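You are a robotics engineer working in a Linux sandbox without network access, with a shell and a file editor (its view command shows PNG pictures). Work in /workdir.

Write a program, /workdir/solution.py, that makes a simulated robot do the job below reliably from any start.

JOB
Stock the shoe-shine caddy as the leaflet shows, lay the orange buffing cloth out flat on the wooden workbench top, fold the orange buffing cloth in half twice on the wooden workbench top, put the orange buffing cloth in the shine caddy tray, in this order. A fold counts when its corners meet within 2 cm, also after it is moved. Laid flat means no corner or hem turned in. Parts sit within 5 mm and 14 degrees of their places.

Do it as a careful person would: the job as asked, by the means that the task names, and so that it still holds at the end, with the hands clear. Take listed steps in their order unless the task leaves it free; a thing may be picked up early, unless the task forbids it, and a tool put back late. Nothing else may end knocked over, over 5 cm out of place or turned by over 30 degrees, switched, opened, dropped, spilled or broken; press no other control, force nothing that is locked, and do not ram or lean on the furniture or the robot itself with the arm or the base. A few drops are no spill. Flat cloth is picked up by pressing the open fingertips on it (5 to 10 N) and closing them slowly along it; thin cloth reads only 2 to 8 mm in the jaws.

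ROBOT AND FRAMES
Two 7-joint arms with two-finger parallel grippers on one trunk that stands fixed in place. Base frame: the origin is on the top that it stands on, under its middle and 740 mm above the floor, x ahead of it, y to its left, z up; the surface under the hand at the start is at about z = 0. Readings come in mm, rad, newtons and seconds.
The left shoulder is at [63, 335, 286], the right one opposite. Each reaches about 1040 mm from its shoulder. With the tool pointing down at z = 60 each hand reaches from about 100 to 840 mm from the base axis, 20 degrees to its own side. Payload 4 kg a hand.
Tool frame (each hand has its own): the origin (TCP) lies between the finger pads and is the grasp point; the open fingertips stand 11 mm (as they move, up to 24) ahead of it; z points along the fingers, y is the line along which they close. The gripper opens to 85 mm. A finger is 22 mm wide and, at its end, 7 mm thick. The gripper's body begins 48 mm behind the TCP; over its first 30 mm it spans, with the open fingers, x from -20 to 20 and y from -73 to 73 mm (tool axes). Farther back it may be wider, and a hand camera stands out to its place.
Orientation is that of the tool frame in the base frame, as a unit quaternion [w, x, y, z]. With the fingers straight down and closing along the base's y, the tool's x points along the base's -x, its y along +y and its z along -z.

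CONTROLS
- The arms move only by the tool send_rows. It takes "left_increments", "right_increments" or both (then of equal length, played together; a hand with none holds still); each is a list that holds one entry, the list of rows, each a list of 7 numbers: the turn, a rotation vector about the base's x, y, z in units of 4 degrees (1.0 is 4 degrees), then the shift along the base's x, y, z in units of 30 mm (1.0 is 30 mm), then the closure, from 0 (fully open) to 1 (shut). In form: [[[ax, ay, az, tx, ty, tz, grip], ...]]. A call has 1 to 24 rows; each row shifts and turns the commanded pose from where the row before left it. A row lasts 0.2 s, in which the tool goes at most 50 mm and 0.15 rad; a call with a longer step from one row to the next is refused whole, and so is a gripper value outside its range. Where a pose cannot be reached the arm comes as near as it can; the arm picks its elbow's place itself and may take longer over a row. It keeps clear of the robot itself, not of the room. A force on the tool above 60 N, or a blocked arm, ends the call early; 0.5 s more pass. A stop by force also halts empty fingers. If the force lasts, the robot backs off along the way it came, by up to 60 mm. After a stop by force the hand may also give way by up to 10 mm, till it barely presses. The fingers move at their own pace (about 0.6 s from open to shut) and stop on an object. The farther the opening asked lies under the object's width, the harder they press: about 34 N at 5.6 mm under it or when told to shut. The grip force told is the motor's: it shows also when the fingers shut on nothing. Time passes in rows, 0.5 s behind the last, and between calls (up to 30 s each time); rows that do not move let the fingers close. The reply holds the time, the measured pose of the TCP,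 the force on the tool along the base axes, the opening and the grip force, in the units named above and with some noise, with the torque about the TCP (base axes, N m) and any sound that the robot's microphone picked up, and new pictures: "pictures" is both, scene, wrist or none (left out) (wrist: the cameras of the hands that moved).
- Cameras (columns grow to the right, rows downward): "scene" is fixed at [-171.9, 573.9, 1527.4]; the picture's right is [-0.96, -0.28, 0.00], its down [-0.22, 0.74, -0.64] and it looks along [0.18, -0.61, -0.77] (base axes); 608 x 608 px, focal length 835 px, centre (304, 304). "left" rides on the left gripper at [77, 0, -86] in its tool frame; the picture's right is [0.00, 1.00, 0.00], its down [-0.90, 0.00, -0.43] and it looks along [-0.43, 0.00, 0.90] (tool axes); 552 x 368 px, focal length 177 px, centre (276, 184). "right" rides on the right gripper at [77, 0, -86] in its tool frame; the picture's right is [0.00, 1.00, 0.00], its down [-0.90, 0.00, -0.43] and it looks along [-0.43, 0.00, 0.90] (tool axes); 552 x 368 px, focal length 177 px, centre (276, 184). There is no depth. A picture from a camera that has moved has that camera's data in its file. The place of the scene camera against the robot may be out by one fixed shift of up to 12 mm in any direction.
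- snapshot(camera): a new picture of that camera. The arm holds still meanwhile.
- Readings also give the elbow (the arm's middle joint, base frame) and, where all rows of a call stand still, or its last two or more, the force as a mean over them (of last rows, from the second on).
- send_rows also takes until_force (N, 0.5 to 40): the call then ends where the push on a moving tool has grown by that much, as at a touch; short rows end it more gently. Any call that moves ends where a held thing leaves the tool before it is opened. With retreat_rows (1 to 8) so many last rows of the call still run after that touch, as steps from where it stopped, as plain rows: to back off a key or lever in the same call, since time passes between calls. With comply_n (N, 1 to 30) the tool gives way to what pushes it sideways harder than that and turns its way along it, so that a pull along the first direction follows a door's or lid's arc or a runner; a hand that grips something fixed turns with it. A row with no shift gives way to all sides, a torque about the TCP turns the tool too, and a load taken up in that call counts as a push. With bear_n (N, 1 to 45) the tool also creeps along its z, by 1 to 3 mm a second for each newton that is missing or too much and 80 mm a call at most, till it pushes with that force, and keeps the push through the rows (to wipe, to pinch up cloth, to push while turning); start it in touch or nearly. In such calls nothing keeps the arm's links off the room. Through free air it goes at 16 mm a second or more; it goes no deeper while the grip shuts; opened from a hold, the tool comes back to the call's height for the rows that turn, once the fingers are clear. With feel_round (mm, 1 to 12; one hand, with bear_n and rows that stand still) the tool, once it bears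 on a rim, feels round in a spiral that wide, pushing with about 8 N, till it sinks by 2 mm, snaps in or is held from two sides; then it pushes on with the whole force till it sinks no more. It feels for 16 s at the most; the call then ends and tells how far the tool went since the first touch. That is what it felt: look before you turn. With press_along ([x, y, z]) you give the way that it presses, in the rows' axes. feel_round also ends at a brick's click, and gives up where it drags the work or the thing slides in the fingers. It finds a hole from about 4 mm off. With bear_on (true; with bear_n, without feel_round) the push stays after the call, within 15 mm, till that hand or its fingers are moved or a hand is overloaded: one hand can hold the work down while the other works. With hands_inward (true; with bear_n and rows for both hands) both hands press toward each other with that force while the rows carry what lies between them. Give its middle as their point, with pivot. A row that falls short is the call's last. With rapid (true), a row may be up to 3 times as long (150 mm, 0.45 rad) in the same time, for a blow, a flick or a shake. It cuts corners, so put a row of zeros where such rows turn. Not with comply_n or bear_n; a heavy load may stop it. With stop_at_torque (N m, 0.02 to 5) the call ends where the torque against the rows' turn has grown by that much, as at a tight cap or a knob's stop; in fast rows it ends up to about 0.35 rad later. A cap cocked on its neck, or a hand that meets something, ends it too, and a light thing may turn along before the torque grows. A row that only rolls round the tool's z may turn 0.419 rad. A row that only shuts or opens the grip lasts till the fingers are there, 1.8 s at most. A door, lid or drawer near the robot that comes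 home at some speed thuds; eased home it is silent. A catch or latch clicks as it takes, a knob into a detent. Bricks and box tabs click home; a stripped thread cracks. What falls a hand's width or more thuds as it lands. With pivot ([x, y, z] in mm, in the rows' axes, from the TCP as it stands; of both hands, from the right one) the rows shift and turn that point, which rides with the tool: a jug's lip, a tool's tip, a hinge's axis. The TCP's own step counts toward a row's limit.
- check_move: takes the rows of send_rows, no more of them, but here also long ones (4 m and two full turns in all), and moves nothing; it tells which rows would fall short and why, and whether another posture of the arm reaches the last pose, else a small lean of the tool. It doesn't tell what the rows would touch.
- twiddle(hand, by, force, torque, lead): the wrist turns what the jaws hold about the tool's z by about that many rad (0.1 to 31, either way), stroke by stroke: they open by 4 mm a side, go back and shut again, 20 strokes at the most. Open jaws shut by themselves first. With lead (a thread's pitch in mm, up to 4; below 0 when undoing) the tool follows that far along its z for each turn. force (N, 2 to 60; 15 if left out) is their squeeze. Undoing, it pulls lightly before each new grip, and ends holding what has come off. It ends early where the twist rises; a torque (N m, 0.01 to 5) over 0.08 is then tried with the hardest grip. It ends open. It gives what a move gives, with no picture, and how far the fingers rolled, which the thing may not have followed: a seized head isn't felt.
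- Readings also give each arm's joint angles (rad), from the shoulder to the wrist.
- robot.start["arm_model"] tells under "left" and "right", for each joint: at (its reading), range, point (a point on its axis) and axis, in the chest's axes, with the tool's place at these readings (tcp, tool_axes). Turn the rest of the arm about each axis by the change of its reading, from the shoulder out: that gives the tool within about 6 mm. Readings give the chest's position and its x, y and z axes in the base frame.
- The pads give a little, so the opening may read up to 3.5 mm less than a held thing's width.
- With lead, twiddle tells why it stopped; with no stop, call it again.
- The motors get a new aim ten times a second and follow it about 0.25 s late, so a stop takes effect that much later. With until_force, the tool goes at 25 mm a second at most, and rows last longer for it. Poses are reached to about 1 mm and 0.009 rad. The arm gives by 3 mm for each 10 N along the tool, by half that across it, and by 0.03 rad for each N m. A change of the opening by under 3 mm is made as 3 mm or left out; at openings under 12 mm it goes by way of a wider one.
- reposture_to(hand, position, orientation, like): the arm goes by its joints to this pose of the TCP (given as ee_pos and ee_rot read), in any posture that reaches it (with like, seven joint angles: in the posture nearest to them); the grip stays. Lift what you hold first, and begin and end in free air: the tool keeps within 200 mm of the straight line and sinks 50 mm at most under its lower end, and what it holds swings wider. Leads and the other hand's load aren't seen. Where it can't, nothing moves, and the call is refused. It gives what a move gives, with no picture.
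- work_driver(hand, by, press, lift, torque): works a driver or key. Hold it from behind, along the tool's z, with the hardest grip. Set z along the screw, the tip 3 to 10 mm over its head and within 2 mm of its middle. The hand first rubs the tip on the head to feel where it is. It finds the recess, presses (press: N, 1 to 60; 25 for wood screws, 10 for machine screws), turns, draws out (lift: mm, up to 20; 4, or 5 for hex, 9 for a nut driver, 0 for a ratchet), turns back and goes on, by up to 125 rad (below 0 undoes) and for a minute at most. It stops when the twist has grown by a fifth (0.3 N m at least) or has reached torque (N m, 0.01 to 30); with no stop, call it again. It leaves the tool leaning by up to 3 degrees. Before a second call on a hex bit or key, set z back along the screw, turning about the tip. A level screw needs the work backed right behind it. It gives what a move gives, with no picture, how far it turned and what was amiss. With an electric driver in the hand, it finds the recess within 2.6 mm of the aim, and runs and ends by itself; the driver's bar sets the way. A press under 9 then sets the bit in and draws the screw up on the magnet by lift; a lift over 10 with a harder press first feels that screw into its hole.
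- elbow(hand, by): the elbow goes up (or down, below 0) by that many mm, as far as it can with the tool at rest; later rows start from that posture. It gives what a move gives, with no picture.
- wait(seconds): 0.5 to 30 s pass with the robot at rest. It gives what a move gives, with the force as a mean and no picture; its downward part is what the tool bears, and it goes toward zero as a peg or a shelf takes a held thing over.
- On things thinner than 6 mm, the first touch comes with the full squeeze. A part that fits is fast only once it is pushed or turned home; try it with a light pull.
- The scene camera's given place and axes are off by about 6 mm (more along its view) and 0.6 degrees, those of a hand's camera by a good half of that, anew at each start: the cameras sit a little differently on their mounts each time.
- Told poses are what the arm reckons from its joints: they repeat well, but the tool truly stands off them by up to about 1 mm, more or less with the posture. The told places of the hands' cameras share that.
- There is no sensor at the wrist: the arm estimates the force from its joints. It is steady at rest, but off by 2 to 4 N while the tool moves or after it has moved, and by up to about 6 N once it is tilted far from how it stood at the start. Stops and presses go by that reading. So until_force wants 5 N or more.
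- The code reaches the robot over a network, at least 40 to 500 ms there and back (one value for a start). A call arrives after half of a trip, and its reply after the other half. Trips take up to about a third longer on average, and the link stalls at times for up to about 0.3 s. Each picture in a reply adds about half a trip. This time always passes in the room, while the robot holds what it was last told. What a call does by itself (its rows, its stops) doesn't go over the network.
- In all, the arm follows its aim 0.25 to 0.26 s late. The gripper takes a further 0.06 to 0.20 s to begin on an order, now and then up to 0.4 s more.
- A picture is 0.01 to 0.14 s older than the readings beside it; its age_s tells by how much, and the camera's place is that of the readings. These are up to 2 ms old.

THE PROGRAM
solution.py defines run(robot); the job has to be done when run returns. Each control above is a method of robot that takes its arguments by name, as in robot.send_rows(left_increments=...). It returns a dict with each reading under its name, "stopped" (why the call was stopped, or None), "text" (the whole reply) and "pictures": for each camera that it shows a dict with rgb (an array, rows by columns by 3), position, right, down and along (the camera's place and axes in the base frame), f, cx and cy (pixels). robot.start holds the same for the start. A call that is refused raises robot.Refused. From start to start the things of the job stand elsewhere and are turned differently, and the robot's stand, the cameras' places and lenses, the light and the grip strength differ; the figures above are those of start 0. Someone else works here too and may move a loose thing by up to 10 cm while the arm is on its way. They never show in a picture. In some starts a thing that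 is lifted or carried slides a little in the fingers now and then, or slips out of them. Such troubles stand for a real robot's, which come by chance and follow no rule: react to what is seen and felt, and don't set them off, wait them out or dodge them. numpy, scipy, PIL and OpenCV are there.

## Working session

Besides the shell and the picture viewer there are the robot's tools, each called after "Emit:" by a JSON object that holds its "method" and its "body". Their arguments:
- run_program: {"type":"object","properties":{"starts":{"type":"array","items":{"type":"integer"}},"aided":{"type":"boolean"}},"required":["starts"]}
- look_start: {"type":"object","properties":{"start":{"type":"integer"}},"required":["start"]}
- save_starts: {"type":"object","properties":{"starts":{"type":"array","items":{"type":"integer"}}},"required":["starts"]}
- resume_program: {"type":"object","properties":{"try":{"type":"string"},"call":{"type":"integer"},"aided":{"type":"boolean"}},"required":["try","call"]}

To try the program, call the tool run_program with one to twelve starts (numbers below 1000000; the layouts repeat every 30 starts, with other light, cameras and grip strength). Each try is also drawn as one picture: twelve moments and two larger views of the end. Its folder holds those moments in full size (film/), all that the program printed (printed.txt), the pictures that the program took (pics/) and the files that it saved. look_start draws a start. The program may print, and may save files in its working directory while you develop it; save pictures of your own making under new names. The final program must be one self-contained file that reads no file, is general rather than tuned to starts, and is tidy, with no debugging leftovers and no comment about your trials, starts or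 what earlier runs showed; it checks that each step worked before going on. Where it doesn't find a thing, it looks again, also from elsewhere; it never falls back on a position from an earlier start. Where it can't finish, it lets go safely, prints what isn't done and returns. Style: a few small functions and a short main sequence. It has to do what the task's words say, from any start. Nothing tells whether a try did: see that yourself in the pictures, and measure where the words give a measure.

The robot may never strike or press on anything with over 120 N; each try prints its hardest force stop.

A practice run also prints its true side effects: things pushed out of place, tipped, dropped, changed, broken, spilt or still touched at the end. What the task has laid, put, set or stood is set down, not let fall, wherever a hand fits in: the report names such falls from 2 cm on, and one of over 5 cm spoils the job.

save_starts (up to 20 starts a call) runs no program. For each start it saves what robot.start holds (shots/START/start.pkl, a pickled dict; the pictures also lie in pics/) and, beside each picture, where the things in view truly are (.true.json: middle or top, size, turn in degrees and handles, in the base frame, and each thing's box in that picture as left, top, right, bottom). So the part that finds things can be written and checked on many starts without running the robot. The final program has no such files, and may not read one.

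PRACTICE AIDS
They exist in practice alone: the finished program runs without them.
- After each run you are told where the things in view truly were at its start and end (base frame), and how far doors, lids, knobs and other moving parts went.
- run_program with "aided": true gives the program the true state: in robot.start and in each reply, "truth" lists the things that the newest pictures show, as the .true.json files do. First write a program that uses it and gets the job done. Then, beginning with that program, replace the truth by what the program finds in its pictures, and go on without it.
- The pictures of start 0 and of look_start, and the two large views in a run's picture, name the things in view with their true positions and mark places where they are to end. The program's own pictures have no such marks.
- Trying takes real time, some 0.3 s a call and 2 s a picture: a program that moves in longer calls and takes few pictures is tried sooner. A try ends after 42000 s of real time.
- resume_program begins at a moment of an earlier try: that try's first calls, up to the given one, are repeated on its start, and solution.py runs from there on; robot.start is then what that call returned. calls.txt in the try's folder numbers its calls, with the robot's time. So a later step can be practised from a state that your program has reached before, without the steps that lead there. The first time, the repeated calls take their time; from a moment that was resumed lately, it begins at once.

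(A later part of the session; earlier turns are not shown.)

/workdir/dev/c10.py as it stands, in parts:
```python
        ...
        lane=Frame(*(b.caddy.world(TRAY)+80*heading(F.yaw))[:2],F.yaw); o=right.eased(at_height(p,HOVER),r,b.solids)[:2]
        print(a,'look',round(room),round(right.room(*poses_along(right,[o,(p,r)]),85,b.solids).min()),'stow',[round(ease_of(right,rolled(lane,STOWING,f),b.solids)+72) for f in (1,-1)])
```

```bash
cd /workdir; cat dev/p5_cloth.py
```

```text
# ---------------------------------------------------------------- seeing the cloth

SHORT, LONG = 294.0, 315.0
CLOTH = (SHORT * LONG) ** 0.5
SHARP = 9.5  # a corner of which more than this is missing from the outline is turned in
RAISED = 11.0  # a corner that stands higher than this is curled
HEAP = 0.28  # cloth that covers less than this share of its full size is a heap
PATIENCE = 9000  # seconds after which no new try at the cloth is begun
FANNED = 16.0  # a stack of four corners that stands higher than this has come apart
FOUR_LAYERS = 3.6, 4.5  # what the shut fingers read on four layers: less with a corner missing, more with one turned in


def cloth_outline(view, bench):
    """The largest orange patch on the bench or in the tray, as evenly spaced points that run anticlockwise round it."""
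    image = ((view.tones - bench.wood) @ np.float32([1, 0.6, 0, 0])) * view.free
    for z in (3, 24):
        orange = cv2.GaussianBlur(view.at(image, PLAN.points + UP * (z - 3)), (0, 0), 0.6) * bench.top
        mask = largest_patch(ndimage.binary_opening(orange > 0.3, iterations=6))
        if mask.sum() * PLAN.cell ** 2 < 0.05 * CLOTH ** 2:
            return None
        if not in_caddy(bench.caddy, PLAN.points[mask].mean(0)):
            break
    mask = largest_patch(ndimage.binary_opening(orange > (0.42 + z / 150) * np.median(orange[mask]), iterations=2))
    contour = max(cv2.findContours(mask.astype(np.uint8), cv2.RETR_EXTERNAL, cv2.CHAIN_APPROX_NONE)[0], key=len)
    ring = PLAN.place(ndimage.gaussian_filter1d(contour[:, 0].astype(float), 1.0, axis=0, mode='wrap'))
    run = np.r_[0, np.cumsum(np.linalg.norm(np.roll(ring, -1, 0) - ring, axis=1))]
    even = np.arange(0, run[-1], 2.0)
    ring = np.stack([np.interp(even, run[:-1], ring[:, k], period=run[-1]) for k in range(3)], 1)
    return ring if area_of(ring) > 0 else ring[::-1]


def area_of(ring):
    return np.cross(ring, np.roll(ring, -1, 0))[:, 2].sum() / 2


def tips_of(ring):
    """The outline's points that stick out: the index of each, its inward bearing and its odds of being a corner."""
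    def opening(near, far):
        ahead, behind = np.roll(ring, -far, 0) - np.roll(ring, -near, 0), np.roll(ring, far, 0) - np.roll(ring, near, 0)
        return np.arctan2(np.cross(ahead, behind)[:, 2], dot(ahead, behind)) % (2 * np.pi), ahead

    sharp, (wide, ahead) = opening(0, 12)[0], opening(4, 16)
    odds = 2.5 - 1.6 * np.maximum(sharp, 1.6) + 0.3 * np.exp(-((wide - np.pi / 2) / 0.4) ** 2)
    picks = np.flatnonzero((sharp == ndimage.minimum_filter1d(sharp, 21, mode='wrap')) & (sharp < max(2.6, sharp.min() + 0.1)))
    return [(k, bearing(ahead[k]) + wide[k] / 2, odds[k]) for k in picks]


def hem_odds(ring, first, last):
    """The log odds that two tips are the corners of one hem: best if they are sharp and a long straight edge joins them."""
    edge = min((np.roll(ring, -i, 0)[:(j - i) % len(ring) + 1] for i, j in permutations((first[0], last[0]))), key=len)
    length, bent = np.linalg.norm(edge[-1] - edge[0]), np.ptp(edge @ np.cross(UP, unit(edge[-1] - edge[0])))
    return first[2] + last[2] + min(length, 290) / 80 - max(length - LONG - 3, 0) / 10 - 0.9 * np.log(bent + 3) - 9 * (length < 160)


def side_of(ring, a, b, reach):
    """The straight line, as a point and a direction, that the outline follows from near a to near b."""
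    way = unit(b - a)
    share, off = (ring - a) @ way / np.linalg.norm(b - a), (ring - a) @ np.cross(UP, way)
    near = ring[(abs(off) < reach) & (abs(share - 0.5) < 0.42)]
    if len(near) < 15:
        return a, way
    return near.mean(0), np.linalg.svd(near - near.mean(0), full_matrices=False)[2][0]


class Sheet:
    """The cloth's outline, with the four-sided figure that fits it and how far the two differ.

    If it was seen there before, its corners keep their order and their heights.
    """

    def __init__(self, ring, before=None):
        corners = np.array([at_height(p, 3) for p in cv2.boxPoints(cv2.minAreaRect(ring[:, :2].astype(np.float32)))])
        corners = corners if area_of(corners) > 0 else corners[::-1]
        for reach in (30, 14, 8):
            sides = [side_of(ring, corners[k - 1], corners[k], reach) for k in range(4)]
            corners = np.array([p + d * np.cross(q - p, e)[2] / (np.cross(d, e)[2] + 1e-9)
                                for (p, d), (q, e) in zip(sides, sides[1:] + sides[:1])])
        if before:
            corners = np.roll(corners, -np.linalg.norm(corners - before.corners[0], axis=1).argmin(), 0)
        edges, self.heights = np.roll(corners, -1, 0) - corners, before.heights if before else np.zeros(4)
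        self.ring, self.corners, self.middle = ring, corners, ring.mean(0)
        self.share, self.sides = area_of(ring) / CLOTH ** 2, np.linalg.norm(edges, axis=1)
        self.blunt = np.linalg.norm(ring - corners[:, None], axis=-1).min(1)
        off = abs(np.cross(unit(edges), ring[:, None] - corners)[..., 2])
        self.ragged = np.array([off[off.argmin(1) == k, k].max(initial=0) for k in range(4)])
        self.lacking = self.short_of([SHORT, LONG])
        self.flaws = self.lacking + 2 * np.maximum(self.ragged - 7, 0)

    def short_of(self, size):
        return min((np.tile(pair, 2) - self.sides for pair in permutations(size)), key=np.linalg.norm)

    def fits(self, size, under, over, blunt, ragged):
        """Whether the outline is a rectangle of that size, within these limits."""
        lacking = self.short_of(size)
        return -over < lacking.min() and lacking.max() < under and self.blunt.max() < blunt and self.ragged.max() < ragged

    def is_whole(self, lacking, blunt, ragged):
        return self.fits([SHORT, LONG], lacking, 25, blunt, ragged)

    def is_spread(self):
        return self.share > 0.85 and self.is_whole(55, 38, 38)

    def is_flat(self, leeway):
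        return self.is_whole(10.5 + leeway, 9 + leeway / 8, 9 + leeway / 2)

    def inside(self, k, depth):
        """The point so far within a corner."""
        return self.corners[k] + depth * unit(unit(self.corners[[k - 1, k - 3]] - self.corners[k]).sum(0))

    def side(self, k):
        return self.corners[[k, (k + 1) % 4]]

    def axis(self, way, diagonal=False):
        """The back and the front end of the middle line or diagonal that reaches farthest that way."""
        ends = self.corners if diagonal else (self.corners + np.roll(self.corners, 1, 0)) / 2
        return max(((ends[k - 2], ends[k]) for k in range(4)), key=lambda pair: (pair[1] - pair[0]) @ way)

    def misfit(self, middle, way, diagonal):
        """How far the cloth is from lying there with such an axis."""
        back, front = self.axis(way, diagonal)
        return np.linalg.norm((self.middle - middle)[:2]) + 100 * np.linalg.norm(unit(front - back) - way)

    def length(self, way):
        return np.linalg.norm(np.subtract(*self.axis(way)))


def look_down(hands, bench, point, height):
    """Takes a picture with the right hand's camera that high over the point."""
    left, right = hands
    turns = np.arange(-2, 3) * np.pi / 4
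    rot = turn(LEANS)[:, None] @ pointing(bearing(right.shoulder - point) + turns)
    pos = at_height(point, height) - rot @ [162 - height / 4, 0, -86]
    merit = np.minimum(right.room(pos, rot, OPEN, bench.solids + [left.at_rest()]), 20) * 3
    best = np.unravel_index((merit - 100 * abs(rot[..., 2, 0]) - 20 * abs(rot[..., 2, 1]) - 4 * abs(turns)).argmax(), merit.shape)
    take_places(hands, {right: (pos[best], rot[best])})
    return right.look()


def find_cloth(hands, bench, guess, height=525):
    """Looks down on the cloth from over its middle."""
    others = [bench.middle + bench.frame.axes @ [u, v, 0] for u, v in ((0, 0), (0, -200), (300, -200))]
    for _ in range(6):
        ring = cloth_outline(look_down(hands, bench, guess, height), bench)
        if ring is not None and np.linalg.norm((ring.mean(0) - guess)[:2]) < 70:
            return Sheet(ring)
        if ring is None and not others:
            break
        guess = others.pop(0) if ring is None else ring.mean(0)
    raise Unfinished('the cloth is not to be seen')


def measure_brink(hands, bench):
    """Gives the left hand a resting place well away from the brink, and measures the bench's edge there from close by."""
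    left, brink = hands[0], bench.brink
    rests = [(at_height(left.shoulder + 320 * heading(angle), 430), pointing(angle + 2.17)) for angle in np.radians([-90, -60, -30])]
    left.rest = max(rests, key=lambda rest: 20 * min(left.room(*rest, OPEN, bench.solids), 10) + min(
        np.linalg.norm((rest[0] - place)[:2]) for place in (brink.origin, bench.middle)))
    view, edge = look_down(hands, bench, brink.world([-40, 0, 0]), 420), line([0, -80, 0], [0, 80, 0], 40)
    (by,), _ = fit_edges(lambda x: [view.drawn(placed(edge, brink.axes, brink.world([x[0], 0, 0])))], [0], [20], [view.edges], (9, 4, 2))
    note('brink', bench.caddy.local(brink.world([by, 0, 0])), _)
    bench.brink = Frame(*brink.world([by, 0, 0])[:2], brink.yaw)


# ---------------------------------------------------------------- carrying the cloth

class Pinch:
    """A place to pinch: the point where the ridge comes to stand, its bearing and the opening to start from.

    Slant is the angle between the ridge and the cloth's trail when it is laid; leeway lists other turns that will do.
    With a sweep, one finger stays put and the other comes to it in that direction.
    """

    def __init__(self, point, ridge, gap, slant=np.pi / 2, leeway=(), sweep=0 * UP, level=0):
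        self.point, self.ridge, self.gap = at_height(point, level + 1), ridge, gap
        self.slant, self.turns, self.sweep = slant, np.r_[0, leeway], sweep

    def moved(self, old, new):
        """The same pinch once the cloth has gone from one frame to another."""
        return Pinch(new.world(old.local(self.point)), self.ridge + new.yaw - old.yaw, self.gap, self.slant, self.turns[1:])


class Carry:
    """A way to move the cloth: each hand's poses, from over its pinch, through the pinch, along its track."""

    def __init__(self, merit, *holds):
        self.merit, self.gap = merit, holds[0][1].gap
        self.poses = {hand: (pos, rot) for hand, _, pos, rot in holds}
        self.still = {hand: np.sign(rot[1, :, 1] @ pinch.sweep) for hand, pinch, _, rot in holds}
        self.lane, self.size, self.taut, self.pressed = None, None, False, False

    def at(self, k, up=0.0):
        return {hand: (pos[k] + UP * up, rot[k]) for hand, (pos, rot) in self.poses.items()}

    def rest(self, first):
        return [self.at(k) for k in range(first, len(next(iter(self.poses.values()))[0]))]

    def span(self, k):
        (a, _), (b, _) = self.poses.values()
        return np.linalg.norm(a[k] - b[k])

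    def widen(self, by, first):
        (a, _), (b, _) = self.poses.values()
        step = unit((a - b)[first:] * [1, 1, 0]) * by / 2
        a[first:] += step
        b[first:] -= step


def pinch_poses(hand, pinch, solids):
    """The poses in which the fingertips can stand on the cloth: their yaws, places, axes and merits."""
    turns, halves, pitches = np.array(list(product(pinch.turns, (0, np.pi), np.linspace(-0.6, 0.6, 7)))).T
    yaws = pinch.ridge + turns + halves
    rot = pointing(yaws, pitches)
    pos = pinch.point - pinch.gap / 2 * pinch.sweep - tip_ahead(pinch.gap) * rot[..., 2] + times(11 * abs(np.sin(pitches)) + 1, UP)
    room = np.min([hand.room(pos + UP * up, rot, pinch.gap, solids) for up in (0, 80)], axis=0)
    merit = np.minimum(room, 25) - 50 * abs(pitches) - 25 * abs(turns)
    return [values[room > 6] for values in (yaws, pos, rot, merit)]


def holds_for(hand, pinch, track, solids, other=None):
    """A hand's best ways to pinch and then to follow a track (points, and the cloth's turns and leans there).

    On a track with leans the hand moves as one with the cloth. On others it leans to gain room, also from the other
    hand, whose pinch and track are then given.
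    """
    firm = len(track) > 2
    points, others = (np.r_[[at_height(job[0].point, HOVER)], job[1][0]] for job in ((pinch, track), other or (pinch, track)))
    yaws, pos, rot, merit = pinch_poses(hand, pinch, solids + [hand_over(other[0].point)] if other and not firm else solids)
    if not len(yaws):
        return pos, rot, merit
    wanted = pointing(yaws[:, None] + np.r_[0, track[1]])
    _, rots, room = hand.eased(points, wanted, solids + [hand_over(others[:, None, None])] if other else solids, tip_ahead(0), 20)
    if firm:
        rots[:, 1:] = wanted[:, 1:] = turn(track[2]) @ turn(times(track[1], UP)) @ rot[:, None]
        room = hand.room(points - tip_ahead(0) * rots[..., 2], rots, 20, solids)
    leaning, room = arccos(dot(rots[..., 2], wanted[..., 2])), room.min(1)
    pos, rot = np.insert(points - tip_ahead(0) * rots[..., 2], 1, pos, axis=1), np.insert(rots, 1, rot, axis=1)
    swivel, twist = abs(np.diff(hand.posture(pos, rot)[1][..., [4, 6]], axis=1)).T
    merit = merit + np.minimum(room, 25) - 20 * (leaning.mean(1) + leaning[:, -1]) - 6 * firm * swivel.sum(0)
    merit = np.where((room > 5) & (twist.max(0) < np.pi), merit, -np.inf)
    best = [k for k in np.argsort(-merit) if merit[k] > -np.inf and (firm or merit[k] == merit[yaws == yaws[k]].max())]
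    return pos[best], rot[best], merit[best]


def hand_over(point):
    return Solid(point + UP * 230, [60, 0, 170])


def carries_for(hands, pinches, tracks, solids):
    """The ways in which one hand for each pinch can take it along its track."""
    jobs, found, gap = list(zip(pinches, tracks)), [], pinches[0].gap
    if len(jobs) == 1:
        return [Carry(merit, (hand, pinches[0], pos, rot)) for hand in hands for pos, rot, merit in zip(
            *holds_for(hand, *jobs[0], solids + [other.at_rest() for other in hands if other is not hand]))]
    for first, second in (hands, hands[::-1]):
        if unit(first.shoulder - second.shoulder) @ unit(tracks[0][0][-1] - tracks[1][0][-1]) < -0.3:
            continue
        a = holds_for(first, *jobs[0], solids, jobs[1])
        b = holds_for(second, *jobs[1], solids, jobs[0]) if len(a[2]) else a
        if len(b[2]):
            room = apart(first.balls(a[0][:, None], a[1][:, None], gap), second.balls(b[0], b[1], gap)).min(-1)
            merit = a[2][:, None] + b[2] + 0.6 * np.minimum(room, 70)
            i, j = np.unravel_index(np.where(room > 15, merit, -np.inf).argmax(), merit.shape)
            if room[i, j] > 15:
                found.append(Carry(merit[i, j], (first, pinches[0], a[0][i], a[1][i]), (second, pinches[1], b[0][j], b[1][j])))
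    return found


def touches_for(hands, pinches, solids):
    return carries_for(hands, pinches, [(pinch.point[None] + 60 * UP, [0]) for pinch in pinches], solids)


def lanes_on(bench, ahead, turns, shifts=(0, -50, 50)):
    """Places to lay cloth, as (merit, frame): it is drawn in along the frame's x and its held edge ends at the origin."""
    return [(-abs(by) / 5, Frame(*(bench.middle + ahead * heading(yaw) + by * bench.frame.axes[:, 1])[:2], yaw))
< truncated lines 277-565 >
...ghts[k] > limit or tucked[k]], [False] * 4
        for k in suspects:
            if sheet.heights[k] > limit:
                uncurl(hands, bench, sheet, k, short=count % 2 and sheet.blunt[k] < 14)
            else:
                unroll(hands, bench, sheet, k)
        sheet = look_again(hands, bench, sheet) if suspects else sheet
        note('tend', sheet, suspects, limit)
        if not suspects or not sheet.is_spread():
            break
    return sheet


def tug_hems(hands, bench, sheet, leeway):
    """Tugs the hems that are short or ragged, the worst first, for as long as that helps."""
    stubborn = []
    for _ in range(6):
        sides = [k for k in np.argsort(-sheet.flaws) if sheet.flaws[k] > 8 and not is_near(sheet.side(k).mean(0), stubborn)]
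        if not sides or len(stubborn) + sheet.is_flat(leeway) > 1 or not sheet.is_whole(60, 15, 26):
            break
        tug(hands, bench, *sheet.side(sides[0]))
        before, sheet = sheet, look_again(hands, bench, sheet)
        note('flat', sheet, 't')
        if before.flaws.sum() - sheet.flaws.sum() < max(4, before.flaws[sides[0]] / 4):
            stubborn.append(before.side(sides[0]).mean(0))
    return sheet


def smooth(hands, bench, sheet, leeway):
    """Sees to the corners and the hems of a cloth that lies nearly flat; once more if little is left to do."""
    sheet = tug_hems(hands, bench, tend_corners(hands, bench, sheet, np.arange(4)), leeway)
    if sheet.is_whole(22, 18, 16) and not sheet.is_flat(leeway):
        sheet = tug_hems(hands, bench, tend_corners(hands, bench, sheet, np.flatnonzero(sheet.blunt > SHARP)), leeway)
    return sheet


class Spreading:
    """What the tries at spreading the cloth have come to so far."""

    def __init__(self, sheet):
        self.held, self.shares, self.heaps = [], [sheet.share], sheet.share < HEAP
        self.stalls = self.misses = self.slips = 0

    def stalled(self):
        return any(len(self.shares) > n and max(self.shares[-n:]) < min(self.shares[-n - 1] + 0.06, limit)
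                   for n, limit in ((3, 0.65), (5, 0.8), (8, 0.85)))

    def next_carry(self, hands, bench, sheet):
        """A heap, or cloth that stays doubled, is drawn out. A corner or hem that stays turned under is flipped to the top."""
        job, deeper, stalled = (hands, bench, sheet, self.held), 7 * (self.slips % 3), self.stalled()
        flip = self.misses > 3 or stalled and sheet.share > 0.55 and self.stalls % 2 == 0
        return (flip and get_ready(hands, spreads(*job, deeper, keep=True, flip=True))
                or not (self.heaps or stalled) and get_ready(hands, spreads(*job, deeper, keep=self.misses == 2))
                or get_ready(hands, drags(*job, top_only=self.heaps % 5 > 2 or stalled)))

    def record(self, carry, done, sheet):
        self.held = [pos for pos, _ in carry.at(-1 if done else 1).values()]
        self.stalls += self.stalled()
        self.shares = self.shares * (carry.taut and not self.stalled()) + [sheet.share]
        self.heaps, self.slips = (self.heaps + 1) * (sheet.share < HEAP), (self.slips + 1) * (not done)
        self.misses = (self.misses + done * (2 if sheet.blunt.max() > 13 else 1)) * (carry.pressed and sheet.share > 0.83)


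def flatten(hands, bench, sheet):
    """Spreads and smooths the cloth till its outline is that of the whole square, with some leeway for creases that last."""
    spreading, smoothings = Spreading(sheet), 0
    while hands[1].time < PATIENCE:
        carry = spreading.next_carry(hands, bench, sheet)
        require(carry, 'no edge of the cloth is within reach')
        done = lay_down(carry)
        rise(hands, bench.solids)
        sheet = find_cloth(hands, bench, carry.lane.world([-CLOTH / 2, 0, 0]) if done else sheet.middle)
        note('flat', sheet, ('Fs'[carry.pressed] if carry.taut else 'dD'[carry.gap == 36]) + 'x' * (not done))
        if done and sheet.is_spread():
            leeway, smoothings = np.clip(smoothings - 3, 0, 12), smoothings + 1
            sheet = smooth(hands, bench, sheet, leeway)
            if sheet.is_flat(leeway) and sheet.heights.max() < RAISED + leeway / 2:
                return sheet
        spreading.record(carry, done, sheet)
    raise Unfinished('the cloth does not lie flat')


def fold_once(hands, bench, sheet):
    """Lifts the cloth by the ends of a middle line and lays it down doubled. Returns the strip and the way its hems face.

    The half with the flatter corners goes underneath, since those end on the outside of the packet.
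    """
    lanes = [(merit - 40 * abs(lane.axes[:, 0] @ bench.brink.axes[:, 0]), lane) for merit, lane in lanes_on(bench, 75, range(0, 360, 30), (0, -60, -110))]
    carries = []
    for k, roll in product(range(4), (0.4, 0.2, 0)):
        ends = sheet.side(k).mean(0), sheet.side(k - 2).mean(0)
        pinches = [Pinch(end + 14 * unit(other - end), bearing(other - end), 40) for end, other in permutations(ends)]
        for carry in carries_to(lanes, hands, pinches, trailing((sheet.sides[k] - 40) / 2 + 11, 12, roll), bench):
            carry.merit += 200 * roll - 4 * sheet.heights[[k, k - 1]].max(initial=5)
            carry.size = (SHORT / 2, LONG) if sheet.sides[[k, k - 2]].mean() < sheet.sides.mean() else (LONG / 2, SHORT)
            carries.append(carry)
    carry = get_ready(hands, carries)
    require(carry and lay_down(carry), 'the cloth did not stay in hand for its first fold')
    rise(hands, bench.solids)
    strip = find_cloth(hands, bench, carry.lane.world([-65, 0, 0]))
    note('f1', strip, carry.lane)
    require(strip.fits(carry.size, 11.5, 9, 10, 10), 'the corners of the first fold do not meet')
    return strip, -carry.lane.axes[:, 0]


# ---------------------------------------------------------------- at the bench's edge

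# Rows of the fingertips' place and the hand's roll.
TAKING = [(110, 0, 230, 0.55), (90, 0, 100, 1.0), (60, 0, 4, 1.4), (-18, 0, 4, 1.4)]
FOLDING = [(2, 0, 4, 1.4), (0, 0, 14, 1.15), (-10, 0, 30, 0.8), (-45, 0, 66, 0.2), (-68, 0, 84, -0.05), (-96, 0, 84, -0.3),
           (-124, 0, 54, -0.65), (-150, 0, 29, -0.8)]
LIFTING = [(-8, 0, 50, 0.9), (-55, 0, 160, 0.4), (-110, 0, 330, 0)]
STOWING = [(-290, -50, 365, 0.3), (-255, -48, 275, 0.4), (-200, -30, 210, 0.55), (-110, -8, 125, 0.75), (-30, 0, 62, 0.85),
           (0, 0, 47, 0.85)]


def slides(hands, bench, middle, out, ahead, stations):
    """The ways to press on folded cloth, so far ahead of its middle, and slide it through stations by the brink.

    A station is a place for the middle and a turn.
    """
    pinch = Pinch(middle + ahead * out, bearing(out) + np.pi / 2, 70, level=4)
    stations = [(*bench.brink.local(middle)[:2], 0)] + stations
    x, y, turns = np.concatenate([np.linspace(a, b, 4)[1:] for a, b in zip(stations, stations[1:])]).T
    points = bench.brink.world(np.c_[x, y, 0 * x + pinch.point[2]]) + ahead * heading(bearing(out) + turns)
    return carries_for(hands, [pinch], [(points, turns, 0 * points)], bench.solids)


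def slide(hands, bench, middle, out, ways):
    """Slides folded cloth on the first of these ways that an arm can follow. Returns where it should then lie and point."""
    for ahead, stations in ways:
        carry = get_ready(hands, slides(hands, bench, middle, out, ahead, stations))
        if carry:
            break
    require(carry, 'the folded cloth is out of reach')
    ((hand, (pos, rot)),), (x, y, angle) = carry.poses.items(), stations[-1]
    if press_on(carry, 7):
        for place, axes in zip(pos[2:], rot[2:]):
            move({hand: (at_height(place, hand.pos[2]), axes)}, step=14, angle=0.06, bear_n=6)
    shift([hand], 30 * UP, step=10)
    rise(hands, bench.solids)
    return bench.brink.world([x, y, 0]), turn(angle * UP) @ out


def bring_to_brink(hands, bench, sheet, out, overhang, aside=0, diagonal=False):
    """Turns and slides folded cloth till the side or corner that points that way overhangs the bench's edge.

    It is drawn there by its front part, since cloth rucks up ahead of the fingers.
    Returns the frame in which to grip it, the cloth's length behind the grip and its length in the grip.
    """
    brink, length = bench.brink, 0
    for attempt in range(7):
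        back, front = sheet.axis(out, diagonal)
        out, length = unit(front - back), np.linalg.norm(front - back) if brink.local(front)[0] < 0 or not length else length
        angle, (x, y, _) = wrapped(brink.yaw - bearing(out)), brink.local(back + length * out) - [0, aside, 0]
        if abs(angle) < 0.1 and abs(x - overhang) < 5 and abs(y) < 8 + attempt:
            require(diagonal or sheet.blunt.max() < 15 and sheet.ragged.max() < 12, 'the folded cloth has rucked up')
            return Frame(*(back + (length + 4 - x) * out)[:2], bearing(out)), length + 4 - x, x - 4
        middle = back + length / 2 * out
        halt, ahead = max(brink.local(middle)[0], -200 - length / 2), 50 * (not diagonal and x < overhang - 5)
        lined_up = abs(angle) < 0.4 and (diagonal or abs(y) < 45)
        ways = [(by, [(halt, aside, angle), (overhang - length / 2, aside, angle)]) for by in (ahead, 0) if lined_up]
        ways += [(0, [(min(halt, limit), aside, share * angle)]) for share in (1, 0.5) for limit in (-180, -260, -340)]
        moved, turned = slide(hands, bench, middle, out, ways)
        sheet = find_cloth(hands, bench, moved, 180 + length)
        out = turned if sheet.misfit(moved, turned, diagonal) < sheet.misfit(middle, out, diagonal) + 25 else out
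        note('slid', sheet, brink)
    raise Unfinished('the folded cloth does not slide to the edge of the bench')


def rolled(frame, rows, facing, pitch=0.0):
    """The poses for rows of the fingertips' place in the frame and of the roll that points them back along its x."""
    rows = np.array(rows, float)
    rots = turn(times(rows[:, 3], frame.axes[:, 1])) @ pointing(frame.yaw + facing * np.pi / 2, pitch)
    return list(zip(frame.world(rows[:, :3]) - tip_ahead(0) * rots[..., 2], rots))


def close_upward(hand):
    """Closes the fingers loosely so that the lower tip rises straight up, behind any cloth that droops over it."""
    gaps, lower = np.linspace(OPEN, 18, 12)[1:], -np.sign(hand.rot[2, 1]) * hand.rot[:, 1]
    tips = times(tip_ahead(gaps) - tip_ahead(OPEN), hand.rot[:, 2]) + times((gaps - OPEN) / 2, lower)
    return send({hand: [(hand.pos - at_height(tip, 0), hand.rot) for tip in tips]}, {hand: gaps})


def take_by_faces(hand, ways, solids):
    """Grips the cloth that overhangs the bench, on the easiest of these ways that the arm can follow, and goes that way."""
    hand.opening = OPEN
    for way in sorted(ways, key=lambda way: -ease_of(hand, way, solids))[:5]:
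        if swing(hand, *way[0]) and can_move(*({hand: pose} for pose in way[1:])):
            shut, *onward = way[len(TAKING):]
            held = follow(hand, way[1:len(TAKING) - 1], step=20) and follow(hand, way[len(TAKING) - 1:len(TAKING)], step=20)
            held = held and close_upward(hand) and follow(hand, [shut], angle=0.06) and grip([hand], 0, 3) and holds_cloth(hand)
            note('at', 'grip', CTX['bench'].brink)
            return held and follow(hand, onward, step=20, angle=0.06) and holds_cloth(hand)
    return False


def slip_out(hand, solids):
    grip([hand], 16, 3)
    shift([hand], -45 * hand.rot[:, 2], step=8)
    rise([hand], solids)


def fold_again(hands, bench, strip, hems):
    """Takes one end of the strip at the bench's edge and lays it on the other. Returns the packet and the way its loose corners face.

    The grip is near the hems, so that the inner corner cannot flop over on the way.
    """
    right, hem_side = hands[1], np.sign(hems @ bench.brink.axes[:, 1] + 0.01)
    frame, behind, depth = bring_to_brink(hands, bench, strip, hem_side * np.cross(hems, UP), 25, aside=18 * (hem_side < 0))
    rows = np.add(TAKING + FOLDING + [(depth - behind - 7, 0, 15, -0.8)], [0, 34 * hem_side, 0, 0])
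    pitches = np.where(rows[:, 2] > 80, 0.03, 0.015)  # the wrist has to lean clear of its own shoulder
    ways = [rolled(frame, rows, facing, size * side * pitches) for size, side, facing in product(range(1, 12), (1, -1), (1, -1))]
    require(take_by_faces(right, ways, bench.solids), 'the second fold did not come off')
    note('at', 'f2', bench.brink)
    slip_out(right, bench.solids)
    packet = find_cloth(hands, bench, frame.world([75 - behind, 0, 0]), 400)
    note('f2', packet, bench.brink)
    miss, dragged = 2 * packet.length(frame.axes[:, 0]) - strip.length(np.cross(hems, UP)), -behind - frame.local(packet.corners)[:, 0].min()
    require(-16 < miss < 12 and dragged < 19 and packet.fits([SHORT / 2, LONG / 2], 18, 10, 12, 11), 'the corners of the second fold do not meet')
    return packet, frame.axes @ [-1, hem_side, 0]


def stow(hands, bench, packet, tips):
    """Takes the four loose corners together at the bench's edge, and trails the packet into the tray along a diagonal.

    Unless it goes in upside down, the fingers shut at the slope at which they lay it, or the upper layers would land short.
    """
    look_for_caddy(hands[1], bench)
    right, tray, (least, most) = hands[1], bench.caddy.world(TRAY), FOUR_LAYERS
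    frame, behind, depth = bring_to_brink(hands, bench, packet, tips, 32, diagonal=True)
    lanes = [Frame(*(tray + (behind - depth) / 2 * heading(yaw))[:2], yaw) for yaw in bench.caddy.yaw + np.radians([135, 45, -135, -45])]
    down, facing = max(((rolled(lane, STOWING, facing), facing) for lane in lanes for facing in (1, -1)),
                       key=lambda way: ease_of(right, way[0], bench.solids))
    ways = [rolled(frame, TAKING + [(1, 0, 7, 0.8)] + LIFTING, facing), rolled(frame, TAKING + FOLDING[:2] + LIFTING, -facing)]
    require(take_by_faces(right, ways, bench.solids), 'the folded cloth did not come up')
    require(least < right.gap < most, f'the four corners are {right.gap} mm thick in the fingers')
    halfway = right.shoulder + 300 * heading(np.mean([bearing(pos - right.shoulder) for pos in (right.pos, down[0][0])]))
    require(swing(right, at_height(halfway, 370), right.way((right.pos, right.rot), down[0], [0.5])[0][1]) and swing(right, *down[0])
            and follow(right, [down[1]] * 8, step=20) and right.gap > least, 'the folded cloth did not get to the tray')
    note('at', 'hang', lanes[0])
    follow(right, down[2:], step=16)
    note('at', 'laid', lanes[0])
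    slip_out(right, bench.solids)
    packet = find_cloth(hands, bench, tray, 400)
    note('f3', packet, lanes[0])
    inside = abs(bench.caddy.local(packet.ring) - TRAY)[:, :2].max() < 108
    require(inside and packet.fits([SHORT / 2, LONG / 2], 22, 11, 14, 12), 'the cloth does not lie neatly in the tray')
    height = look_at_tip(hands, bench, packet, np.linalg.norm(packet.corners - down[-1][0], axis=1).argmin(), tray[2])[0]
    rise(hands, bench.solids)
    require(height < FANNED, f'the top corner stands {height:.0f} mm high in the tray')
```

```bash
cd /workdir; sed -n 275,568p dev/p5_cloth.py
```

```text
    """Places to lay cloth, as (merit, frame): it is drawn in along the frame's x and its held edge ends at the origin."""
    return [(-abs(by) / 5, Frame(*(bench.middle + ahead * heading(yaw) + by * bench.frame.axes[:, 1])[:2], yaw))
            for yaw in bench.frame.yaw + np.radians(turns) for by in shifts]


def trailing(hang, drop, roll=0.0):
    """The way that lays hanging cloth out flat, as rows of place along the lane, height and roll of the hands.

    The hem touches down at a glancing angle. Rolling the fingers back keeps the lower layers from landing short.
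    """
    return np.array([[-hang - 90, hang + 14, roll], [-0.95 * hang - 15, 0.92 * hang - 6, roll], [-0.5 * hang - 15, 0.45 * hang, roll],
                     [-25, 28, roll], [0, drop, roll]])


def tracks_to(lane, pinches, laying):
    """How the pinches, the left one first, lift the cloth and lay it in the lane; and how far it swings."""
    leans = times(np.r_[0, 0, laying[0, 2] / 2, laying[:, 2]], lane.axes[:, 1])
    laying, left, right = lane.world(laying[:, [0, 2, 1]] * [1, 0, 1]), pinches[0].point, pinches[-1].point
    middle, over, high = at_height((left + right) / 2, 0), at_height(laying[0], 0), UP * (laying[0, 2] + 10)
    centres = np.r_[[middle + 40 * UP, middle + high, (middle + over) / 2 + high], laying]
    shares, tracks = np.interp(np.arange(len(centres)), [1, 3], [0, 1]), []
    swung = wrapped(lane.yaw + np.pi / 2 - bearing(left - right)) if len(pinches) == 2 else 0
    for side, pinch in zip((1, -1), pinches):
        turned = swung + wrapped(lane.yaw + np.pi + side * pinch.slant - pinch.ridge - swung)
        across = np.linalg.norm(left - right) * heading(lane.yaw + np.pi / 2 + (shares - 1) * swung)
        tracks.append((centres + side * across / 2, shares * turned, leans)[:2 + leans.any()])
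    return tracks, swung


def carries_to(lanes, hands, pinches, laying, bench):
    """The ways to lay the cloth in these lanes. Of two pinches, the first ends on the left."""
    found = []
    for merit, lane in lanes if all(bench.brink.local(pinch.point)[0] < -30 for pinch in pinches) else []:
        tracks, swung = tracks_to(lane, pinches, laying)
        for carry in carries_for(hands, pinches, tracks, bench.solids) if abs(swung) < (1.2 if laying[0, 2] else 2.2) else []:
            carry.merit, carry.lane = carry.merit + merit - 8 * abs(tracks[0][1][-1]), lane
            found.append(carry)
    return found


def get_ready(hands, carries):
    """Takes the hands over the pinches of the best carry that the arms can follow, and returns it."""
    for carry in sorted(carries, key=lambda carry: -carry.merit)[:8]:
        if take_places(hands, carry.at(0)) and can_move(*carry.rest(1)):
            return carry
    return None


def holds_cloth(hand):
    return hand.opening == 0 and 0.6 < hand.gap < 25


def press_on(carry, force=8):
    """Sets the fingertips on the cloth. Returns whether they got there."""
    for hand in carry.poses:
        hand.opening = carry.gap
    return move(carry.at(1, up=80), carry.at(1, up=25), carry.at(1, up=10), carry.at(1, up=4)) and grip(list(carry.poses), carry.gap, rows=4, bear_n=force)


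def stroke(carry, opening, force, roll=0 * UP, onward=0 * UP, outward=0):
    """Opens or shuts fingers that press on the cloth.

    Meanwhile a hand may roll about the fingertip that stays put, or two hands may go onward and away from each other.
    """
    paths, gaps, middle = {}, {}, np.mean([hand.pos for hand in carry.poses], axis=0)
    for hand, still in carry.still.items():
        shares = np.linspace(0, 1, int(abs(opening - hand.opening) / 6) + 2)[1:]
        gaps[hand] = hand.opening + shares * (opening - hand.opening)
        aside = times(shares, still * (hand.opening - opening) / 2 * hand.rot[:, 1] + onward + outward * unit(at_height(hand.pos - middle, 0)))
        ahead = times(np.maximum(tip_ahead(hand.opening) - tip_ahead(gaps[hand]), 0), hand.rot[:, 2])
        pivot = hand.pos + hand.rot @ [0, -still * hand.opening / 2, tip_ahead(hand.opening)]
        paths[hand] = [(pivot + by @ (pos - pivot), by @ hand.rot) for pos, by in zip(hand.pos + aside + ahead, turn(times(shares, roll)))]
    return send(paths, gaps, bear_n=force)


def lift_off(hands):
    """Lifts fingertips that have stroked the cloth apart. They come back a little, since stretched cloth clings to them."""
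    shift(hands, 7 * UP, step=4)
    middle, opening, shares = np.mean([hand.pos for hand in hands], axis=0), hands[0].opening, np.linspace(0.2, 1, 5)
    gaps = np.maximum(opening - 22 * shares, min(opening, 34))
    send({hand: [(hand.pos + UP * (5 * share + tip_ahead(gap) - tip_ahead(opening)) + 14 * share * (not opening) * unit(middle - hand.pos),
                  hand.rot) for share, gap in zip(shares, gaps)] for hand in hands}, {hand: gaps for hand in hands})
    shift(hands, 24 * UP, step=8)


def pinch_up(carry):
    """Presses the open fingertips on the cloth, shuts them and lifts a little. Returns whether each hand has a fold of it.

    At the two ends of a hem the hands close in meanwhile, or they would draw the cloth from under each other.
    """
    inward = 17 * (carry.taut and carry.span(1) > 228)
    if press_on(carry):
        stroke(carry, 0, 8, outward=-inward)
        shift(carry.poses, UP * 15, step=10)
    if carry.taut:
        carry.widen(-2 * inward, 2)
        carry.widen(min(230 - carry.span(5), 0), 3)
    note('carry', carry)
    return all(holds_cloth(hand) and hand.gap > 1.4 for hand in carry.poses)


def tauten(carry):
    """Draws the hands apart till the cloth between them is straight, and widens the rest of the carry to match."""
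    a, b = carry.poses
    way, before, slack = unit((a.pos - b.pos) * [1, 1, 0]), a.force - b.force, 300 - carry.span(5)
    move({a: (a.pos + way * slack / 2, a.rot), b: (b.pos - way * slack / 2, b.rot)}, step=2.5, until_force=7)
    pull = max(0.0, (before - a.force + b.force) @ way / 2)
    carry.widen((a.pos - b.pos) @ way - carry.span(5) - 0.6 * pull, 5)


def stroke_open(carry):
    """Presses the pinches down and opens them outward, which smooths their ridges. Returns whether that was done."""
    hands, (onward, outward) = list(carry.poses), (20, 17) if carry.taut else (0, 0)
    return (move(carry.at(-1, up=-6)) and grip(hands, 0, rows=4, bear_n=6)
            and stroke(carry, carry.gap + 8, 6, onward=onward * carry.lane.axes[:, 0], outward=outward))


def lay_down(carry):
    """Pinches the cloth, lifts it, lets it come to rest, lays it and lets go. Returns whether it stayed in hand."""
    hands = list(carry.poses)
    done = pinch_up(carry) and move(*carry.rest(2)[:4], step=28)
    for hand in hands * done:
        hand.raise_elbow()
    if done and carry.taut:
        tauten(carry)
    done = done and move(*[carry.at(5)] * 6)
    note('hang', carry)
    done = done and move(*carry.rest(6), step=16)
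    if not done and any(holds_cloth(hand) and hand.pos[2] > 70 for hand in hands):
        move(*carry.rest(2)[-2:], step=24)
    note('laid', carry)
    if done and carry.pressed and stroke_open(carry):
        lift_off(hands)
    else:
        grip(hands, 36, 3)
        shift(hands, UP * 36, step=12)
    note('open', carry)
    return done


# ---------------------------------------------------------------- spreading, folding and putting away

def corner_pinches(sheet, pair, flip, deeper):
    """Pinches on two tips of the outline, first the one that is to end on the left."""
    a, b = (Pinch(sheet.ring[k] + (28 + deeper) * heading(inward), inward, 48 + 1.5 * deeper, np.pi / 4 + flip * np.pi / 2, (-0.5, 0.5))
            for k, inward, _ in pair)
    return (b, a) if (np.cross(a.point - b.point, heading(a.ridge) + heading(b.ridge))[2] > 0) == flip else (a, b)


def spreads(hands, bench, sheet, held, deeper, keep=False, flip=False):
    """The ways to hang the cloth up by two likely corners and lay it out, perhaps flipped.

    Corners that are turned in are left to hang, since a pinch would crease them for good; so are those last held, unless
    they are to be kept. If the best two are out of reach, places are preferred that bring them within it.
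    """
    def worth(pair):
        again, sound = (sum(is_near(sheet.ring[tip[0]], points) for tip in pair) for points in (held, sheet.corners[sheet.blunt < SHARP]))
        return 100 * (hem_odds(sheet.ring, *pair) + sound * (sheet.share > 0.85) + (0.15 if keep else -0.3) * again ** 2)

    found, wanted = [], None
    path = np.array([[-400, 303, 0], [-170, 208, 0], [-75, 110, 0], [-20, 30, 0], [0, 22 if flip else 14, 0.0]])
    for pair in sorted(combinations(tips_of(sheet.ring), 2), key=worth, reverse=True)[:4]:
        if worth(pair) < -170 or found and worth(pair) + 150 < max(carry.merit for carry in found):
            break
        (left, right), lanes = corner_pinches(sheet, pair, flip, deeper), lanes_on(bench, 160, (90, -90), (0, -25, 25, -50, 50))
        if wanted and not flip:
            now = Frame(*(left.point + right.point)[:2] / 2, bearing(left.point - right.point) - np.pi / 2)
            slanted = [(merit, lane) for merit, lane in lanes_on(bench, 160, (60, -60, 120, -120), (0, -50))
                       if clearance(lane.world([[45, -165, 5], [45, 165, 5]]), 0, bench.solids) > 0]
            lanes += [(merit + 60, lane) for merit, lane in lanes + slanted
                      if touches_for(hands, [pinch.moved(now, lane) for pinch in wanted], bench.solids)]
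        for carry in carries_to(lanes, hands, [left, right], path, bench):
            carry.merit, carry.taut, carry.pressed = carry.merit + worth(pair), True, not flip
            found.append(carry)
        wanted = wanted or not found and (left, right)
    return found


def drags(hands, bench, sheet, held, top_only):
    """The ways to lift a heap by a likely corner, best the one that trailed farthest, and to trail it out.

    A narrow pinch well within the edges takes only the top one of several layers.
    """
    def worth(tip):
        return 100 * tip[2] + min((np.linalg.norm(sheet.ring[tip[0]] - point) for point in held), default=0) / 2

    (depth, gap), found = (42, 36) if top_only else (29, 48), []
    path = np.array([[-380, 390, 0], [-330, 350, 0], [-200, 200, 0], [-30, 30, 0], [0, 14, 0]])
    for tip in sorted(tips_of(sheet.ring), key=worth, reverse=True)[:4]:
        point = sheet.ring[tip[0]] + depth * heading(tip[1])
        pinch = Pinch(point, tip[1], gap, 0, (-0.8, 0.8), level=18 * in_caddy(bench.caddy, point))
        for carry in carries_to(lanes_on(bench, 160, (90, -90)), hands, [pinch], path, bench):
            carry.merit, carry.pressed = carry.merit + worth(tip), True
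            found.append(carry)
    return found


def wipe(hands, bench, start, end, buckle):
    """Pins the cloth with one fingertip and wipes it out flat with the other, which glides just over it.

    That fingertip then buckles the cloth by drawing it back so far, and lays it out again.
    """
    gap, out = np.linalg.norm(end - start), unit(end - start)
    carry = get_ready(hands, touches_for(hands, [Pinch(start, bearing(out) + np.pi / 2, gap, sweep=-out)], bench.solids))
    if carry:
        (hand, (pos, rot)), = carry.poses.items()
        carry.gap, roll = 14, 0.11 * np.cross(out, UP)
        pin = pos[1] - out * gap / 2 + tip_ahead(gap) * rot[1, :, 2]
        rot[1] = turn(roll) @ rot[1]
        pos[1] = pin + out * carry.gap / 2 - tip_ahead(carry.gap) * rot[1, :, 2]
        note('wipe', end, -out, hand, 0)
        if press_on(carry, 6) and stroke(carry, gap, 6, -roll / 2):
            stroke(carry, gap, 6, -roll / 2)
            grip([hand], gap, rows=3, bear_n=8)
            note('wipe', end, -out, hand, 1)
            stroke(carry, gap - buckle, 8)
            note('wipe', end, -out, hand, 1)
            stroke(carry, gap + 2, 6)
        lift_off([hand])
        note('wipe', end, -out, hand, 2)
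    rise(hands, bench.solids)


def unroll(hands, bench, sheet, k):
    """Draws the cloth back over a corner that is turned under, so that the bench brushes it out."""
    depth = 2 * sheet.blunt[k] + 16
    wipe(hands, bench, sheet.inside(k, depth + 76), sheet.inside(k, depth), min(depth, 56))


def uncurl(hands, bench, sheet, k, short):
    """Wipes out a corner that stands up, and bends it the other way so that it does not spring back.

    A short stroke bends it nearer to its tip.
    """
    depth, end = (np.clip(sheet.blunt[k] + 32, 38, 80), 4) if short else (np.clip(sheet.blunt[k] + 44, 54, 90), 9)
    wipe(hands, bench, sheet.inside(k, depth), sheet.inside(k, end), 2 + end + depth / 5)


def look_at_tip(hands, bench, sheet, k, level=0):
    """How high a corner stands, told by how much farther out it seems to lie from low down; and how dark and broad it is."""
    frame = Frame(*sheet.corners[k, :2], bearing(sheet.corners[k] - sheet.middle))
    view = look_from(hands[1], frame.world([-90, 0, level + 70]), frame.yaw, bench.solids + [hands[0].at_rest()], pitch=0.45)
    strip = frame.world([[(x, y, level + 3) for y in range(-25, 26)] for x in range(-70, 70)])
    red, yellow, light, _ = cv2.split(view.at((view.tones - bench.wood) * view.free[..., None], strip))
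    orange, green = red - 0.3 * yellow, light - red
    cloth = largest_patch((orange > 0.4 * np.median(orange[:20])) & (light > np.median(light[:20]) - 0.55))
    last, (x, y, _), eye = np.flatnonzero(cloth.any(1)).max(initial=0), frame.local(sheet.ring).T, frame.local(view.eye)
    seeming, true = last - 70, (x - np.maximum(abs(y) - 25, 0)).max()
    height = (eye[2] - level) * (seeming - true) / (seeming - eye[0])
    if height < 4:
        return 0, 0, 0
    return height, max(np.median(green[cloth]) - green[last - 7:][cloth[last - 7:]].min(), 0), cloth[last - 12].sum()


def tip_height(hands, bench, sheet, k):
    """A dark tip stands steeply, and counts as higher. A broad end is no corner, but cloth that has rolled over it."""
    height, dark, breadth = look_at_tip(hands, bench, sheet, k)
    height += 12 * dark
    return height * (breadth <= 13 + height)


def tug(hands, bench, a, b):
    """Presses the shut fingertips on the two ends of a hem and strokes outward, which draws its pleats out."""
    along = unit(b - a)
    for inset in (18, 55, 95):
        spots = [Pinch(corner + inset * np.cross(UP, along) + 24 * way, bearing(way), 0, leeway=np.array([1, -1, 2]) * np.pi / 4)
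                 for corner, way in ((a, along), (b, -along))]
        carry = get_ready(hands, touches_for(hands, spots, bench.solids))
        if carry:
            break
    if carry and press_on(carry, 6):
        move({hand: (hand.pos - 16 * heading(spot.ridge), hand.rot) for hand, spot in zip(carry.poses, spots)}, step=3, bear_n=5)
        lift_off(hands)
    rise(hands, bench.solids)


def is_near(point, others):
    return any(np.linalg.norm(point - other) < 75 for other in others)


def look_again(hands, bench, sheet):
    return Sheet(find_cloth(hands, bench, sheet.middle).ring, sheet)


def tend_corners(hands, bench, sheet, suspects):
    """Looks at these corners from low down, uncurls those that stand up and unrolls those that are turned under."""
    tucked = sheet.blunt > SHARP
    for count, limit in enumerate(RAISED + np.array([-2.5, -2, -1, 0, np.inf])):
        sheet.heights[suspects] = [tip_height(hands, bench, sheet, k) for k in suspects]
        rise(hands, bench.solids)
        suspects, tucked = [k for k in suspects if sheet.heights[k] > limit or tucked[k]], [False] * 4
        for k in suspects:
            if sheet.heights[k] > limit:
                uncurl(hands, bench, sheet, k, short=count % 2 and sheet.blunt[k] < 14)
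```

```bash
cd /workdir/dev; sed -i "s/'look',round(room)/'look',round(float(room))/" c10.py; cat lib.py | head -40; cat mkf.sh; timeout 500 python3 c10.py
```

```text
import pickle, sys, os
_src = ''.join(open(f'/workdir/dev/{p}.py').read() for p in ('p0_head','p1_view','p2_arm','p3_find','p4_stock','p4b_leaflet','p5_cloth'))
exec(_src)
def r0(x): return np.round(np.asarray(x, float)).astype(int).tolist()
def r1(x): return np.round(np.asarray(x, float), 1).tolist()
def note(*a): pass
import glob, json
from rect import load
class Stub:
    def __init__(s, n): s.start = pickle.load(open(f'/workdir/shots/{n}/start.pkl', 'rb'))
def truth_of(n):
    T = {}
    for f in glob.glob(f'/workdir/shots/{n}/pics/*.true.json'):
        t = json.load(open(f)); T.update({x['name']: x for x in (t if isinstance(t, list) else t.get('things'))})
    return T
def frame_of(t): return Frame(*t['centre'][:2], np.radians(t['yaw']))
LAYOUT_B = (2, 6, 12, 22, 24, 29)
def bench_of(n):
    m = n if n in (1,2,3,6,12,14,16,18,20,22,23,26) else 2 if n in LAYOUT_B else 1
    D, T = load(m); hands = [Hand(Stub(n), s) for s in ('left', 'right')]
    v = [View(d['pic'], d['pos'], d['rot'] if np.shape(d['rot']) == (3, 3) else Rotation.from_quat(np.roll(d['rot'], -1)).as_matrix(), 85, np.zeros(6)) for d in D if d['side'] == 'right']
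    return hands, Bench(hands, v, wood_tone(v), frame_of(T['wooden shine caddy']), frame_of(truth_of(n)['caddy leaflet']))
#!/bin/bash
# the clean build
cd /workdir/dev; cat p0_head.py p1_view.py p2_arm.py p3_find.py p4_stock.py p4b_leaflet.py p5_cloth.py p6_main.py | grep -vE "^\s*note\(" | python3 -c "
import re,sys; sys.stdout.write(re.sub(r'\n{4,}', '\n\n\n', sys.stdin.read()))" > ../solution.py; python3 -m py_compile ../solution.py; wc -l ../solution.py; date
free [(-100, 15), (100, 17)]
1 48 [(-7, 11, 1), (4, 11, 1), (5, 11, 1), (-7, 11, 1), (4, 11, 1), (5, 11, 1)]
1 42 [(-2, 11, 1), (9, 11, 1), (10, 11, 1), (-2, 11, 1), (9, 11, 1), (10, 11, 1)]
1 34 [(5, 11, 1), (15, 11, 1), (15, 11, 1), (5, 11, 1), (15, 11, 1), (15, 11, 1)]
1 26 [(11, 11, 1), (15, 11, 1), (15, 11, 1), (11, 11, 1), (15, 11, 1), (15, 11, 1)]
1 -8 [(4, 6, 1), (11, 5, 1), (10, 4, 1), (4, 6, 1), (11, 5, 1), (10, 4, 1)]
1 -16 [(1, 4, 1), (6, 4, 1), (5, 3, 1), (1, 4, 1), (6, 4, 1), (5, 3, 1)]
1 -24 [(-3, 3, 1), (1, 3, 1), (0, 2, 1), (-3, 3, 1), (1, 3, 1), (0, 2, 1)]
1 -30 [(-5, 2, 1), (-2, 2, 1), (-3, 1, 1), (-5, 2, 1), (-2, 2, 1), (-3, 1, 1)]
135 look 45 45 stow [9, -111]
45 look 40 26 stow [9, 6]
-135 look 43 43 stow [-293, -293]
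-45 look 47 47 stow [-133, -8]
free [(-100, 19), (100, 22)]
2 48 [(15, 11, -1), (15, 11, -1), (15, 11, -1), (15, 11, -1), (15, 11, -1), (15, 11, -1)]
2 42 [(15, 11, -1), (15, 11, -1), (15, 11, -1), (15, 11, -1), (15, 11, -1), (15, 11, -1)]
2 34 [(15, 11, -1), (15, 11, -1), (15, 11, -1), (15, 11, -1), (15, 11, -1), (15, 11, -1)]
2 26 [(15, 11, -1), (15, 11, -1), (15, 11, -1), (15, 11, -1), (15, 11, -1), (15, 11, -1)]
2 -8 [(15, 11, -1), (15, 11, -1), (15, 11, -1), (15, 11, -1), (15, 11, -1), (15, 11, -1)]
2 -16 [(15, 11, -1), (15, 11, -1), (15, 11, -1), (15, 11, -1), (15, 11, -1), (15, 11, -1)]
2 -24 [(15, 11, -1), (15, 11, -1), (15, 11, -1), (15, 11, -1), (15, 11, -1), (15, 11, -1)]
2 -30 [(15, 11, -1), (15, 11, -1), (13, 11, -1), (15, 11, -1), (15, 11, -1), (13, 11, -1)]
135 look 40 40 stow [9, -106]
45 look 43 43 stow [-47, -51]
-135 look 40 35 stow [-148, -35]
-45 look 41 41 stow [-27, -8]
```

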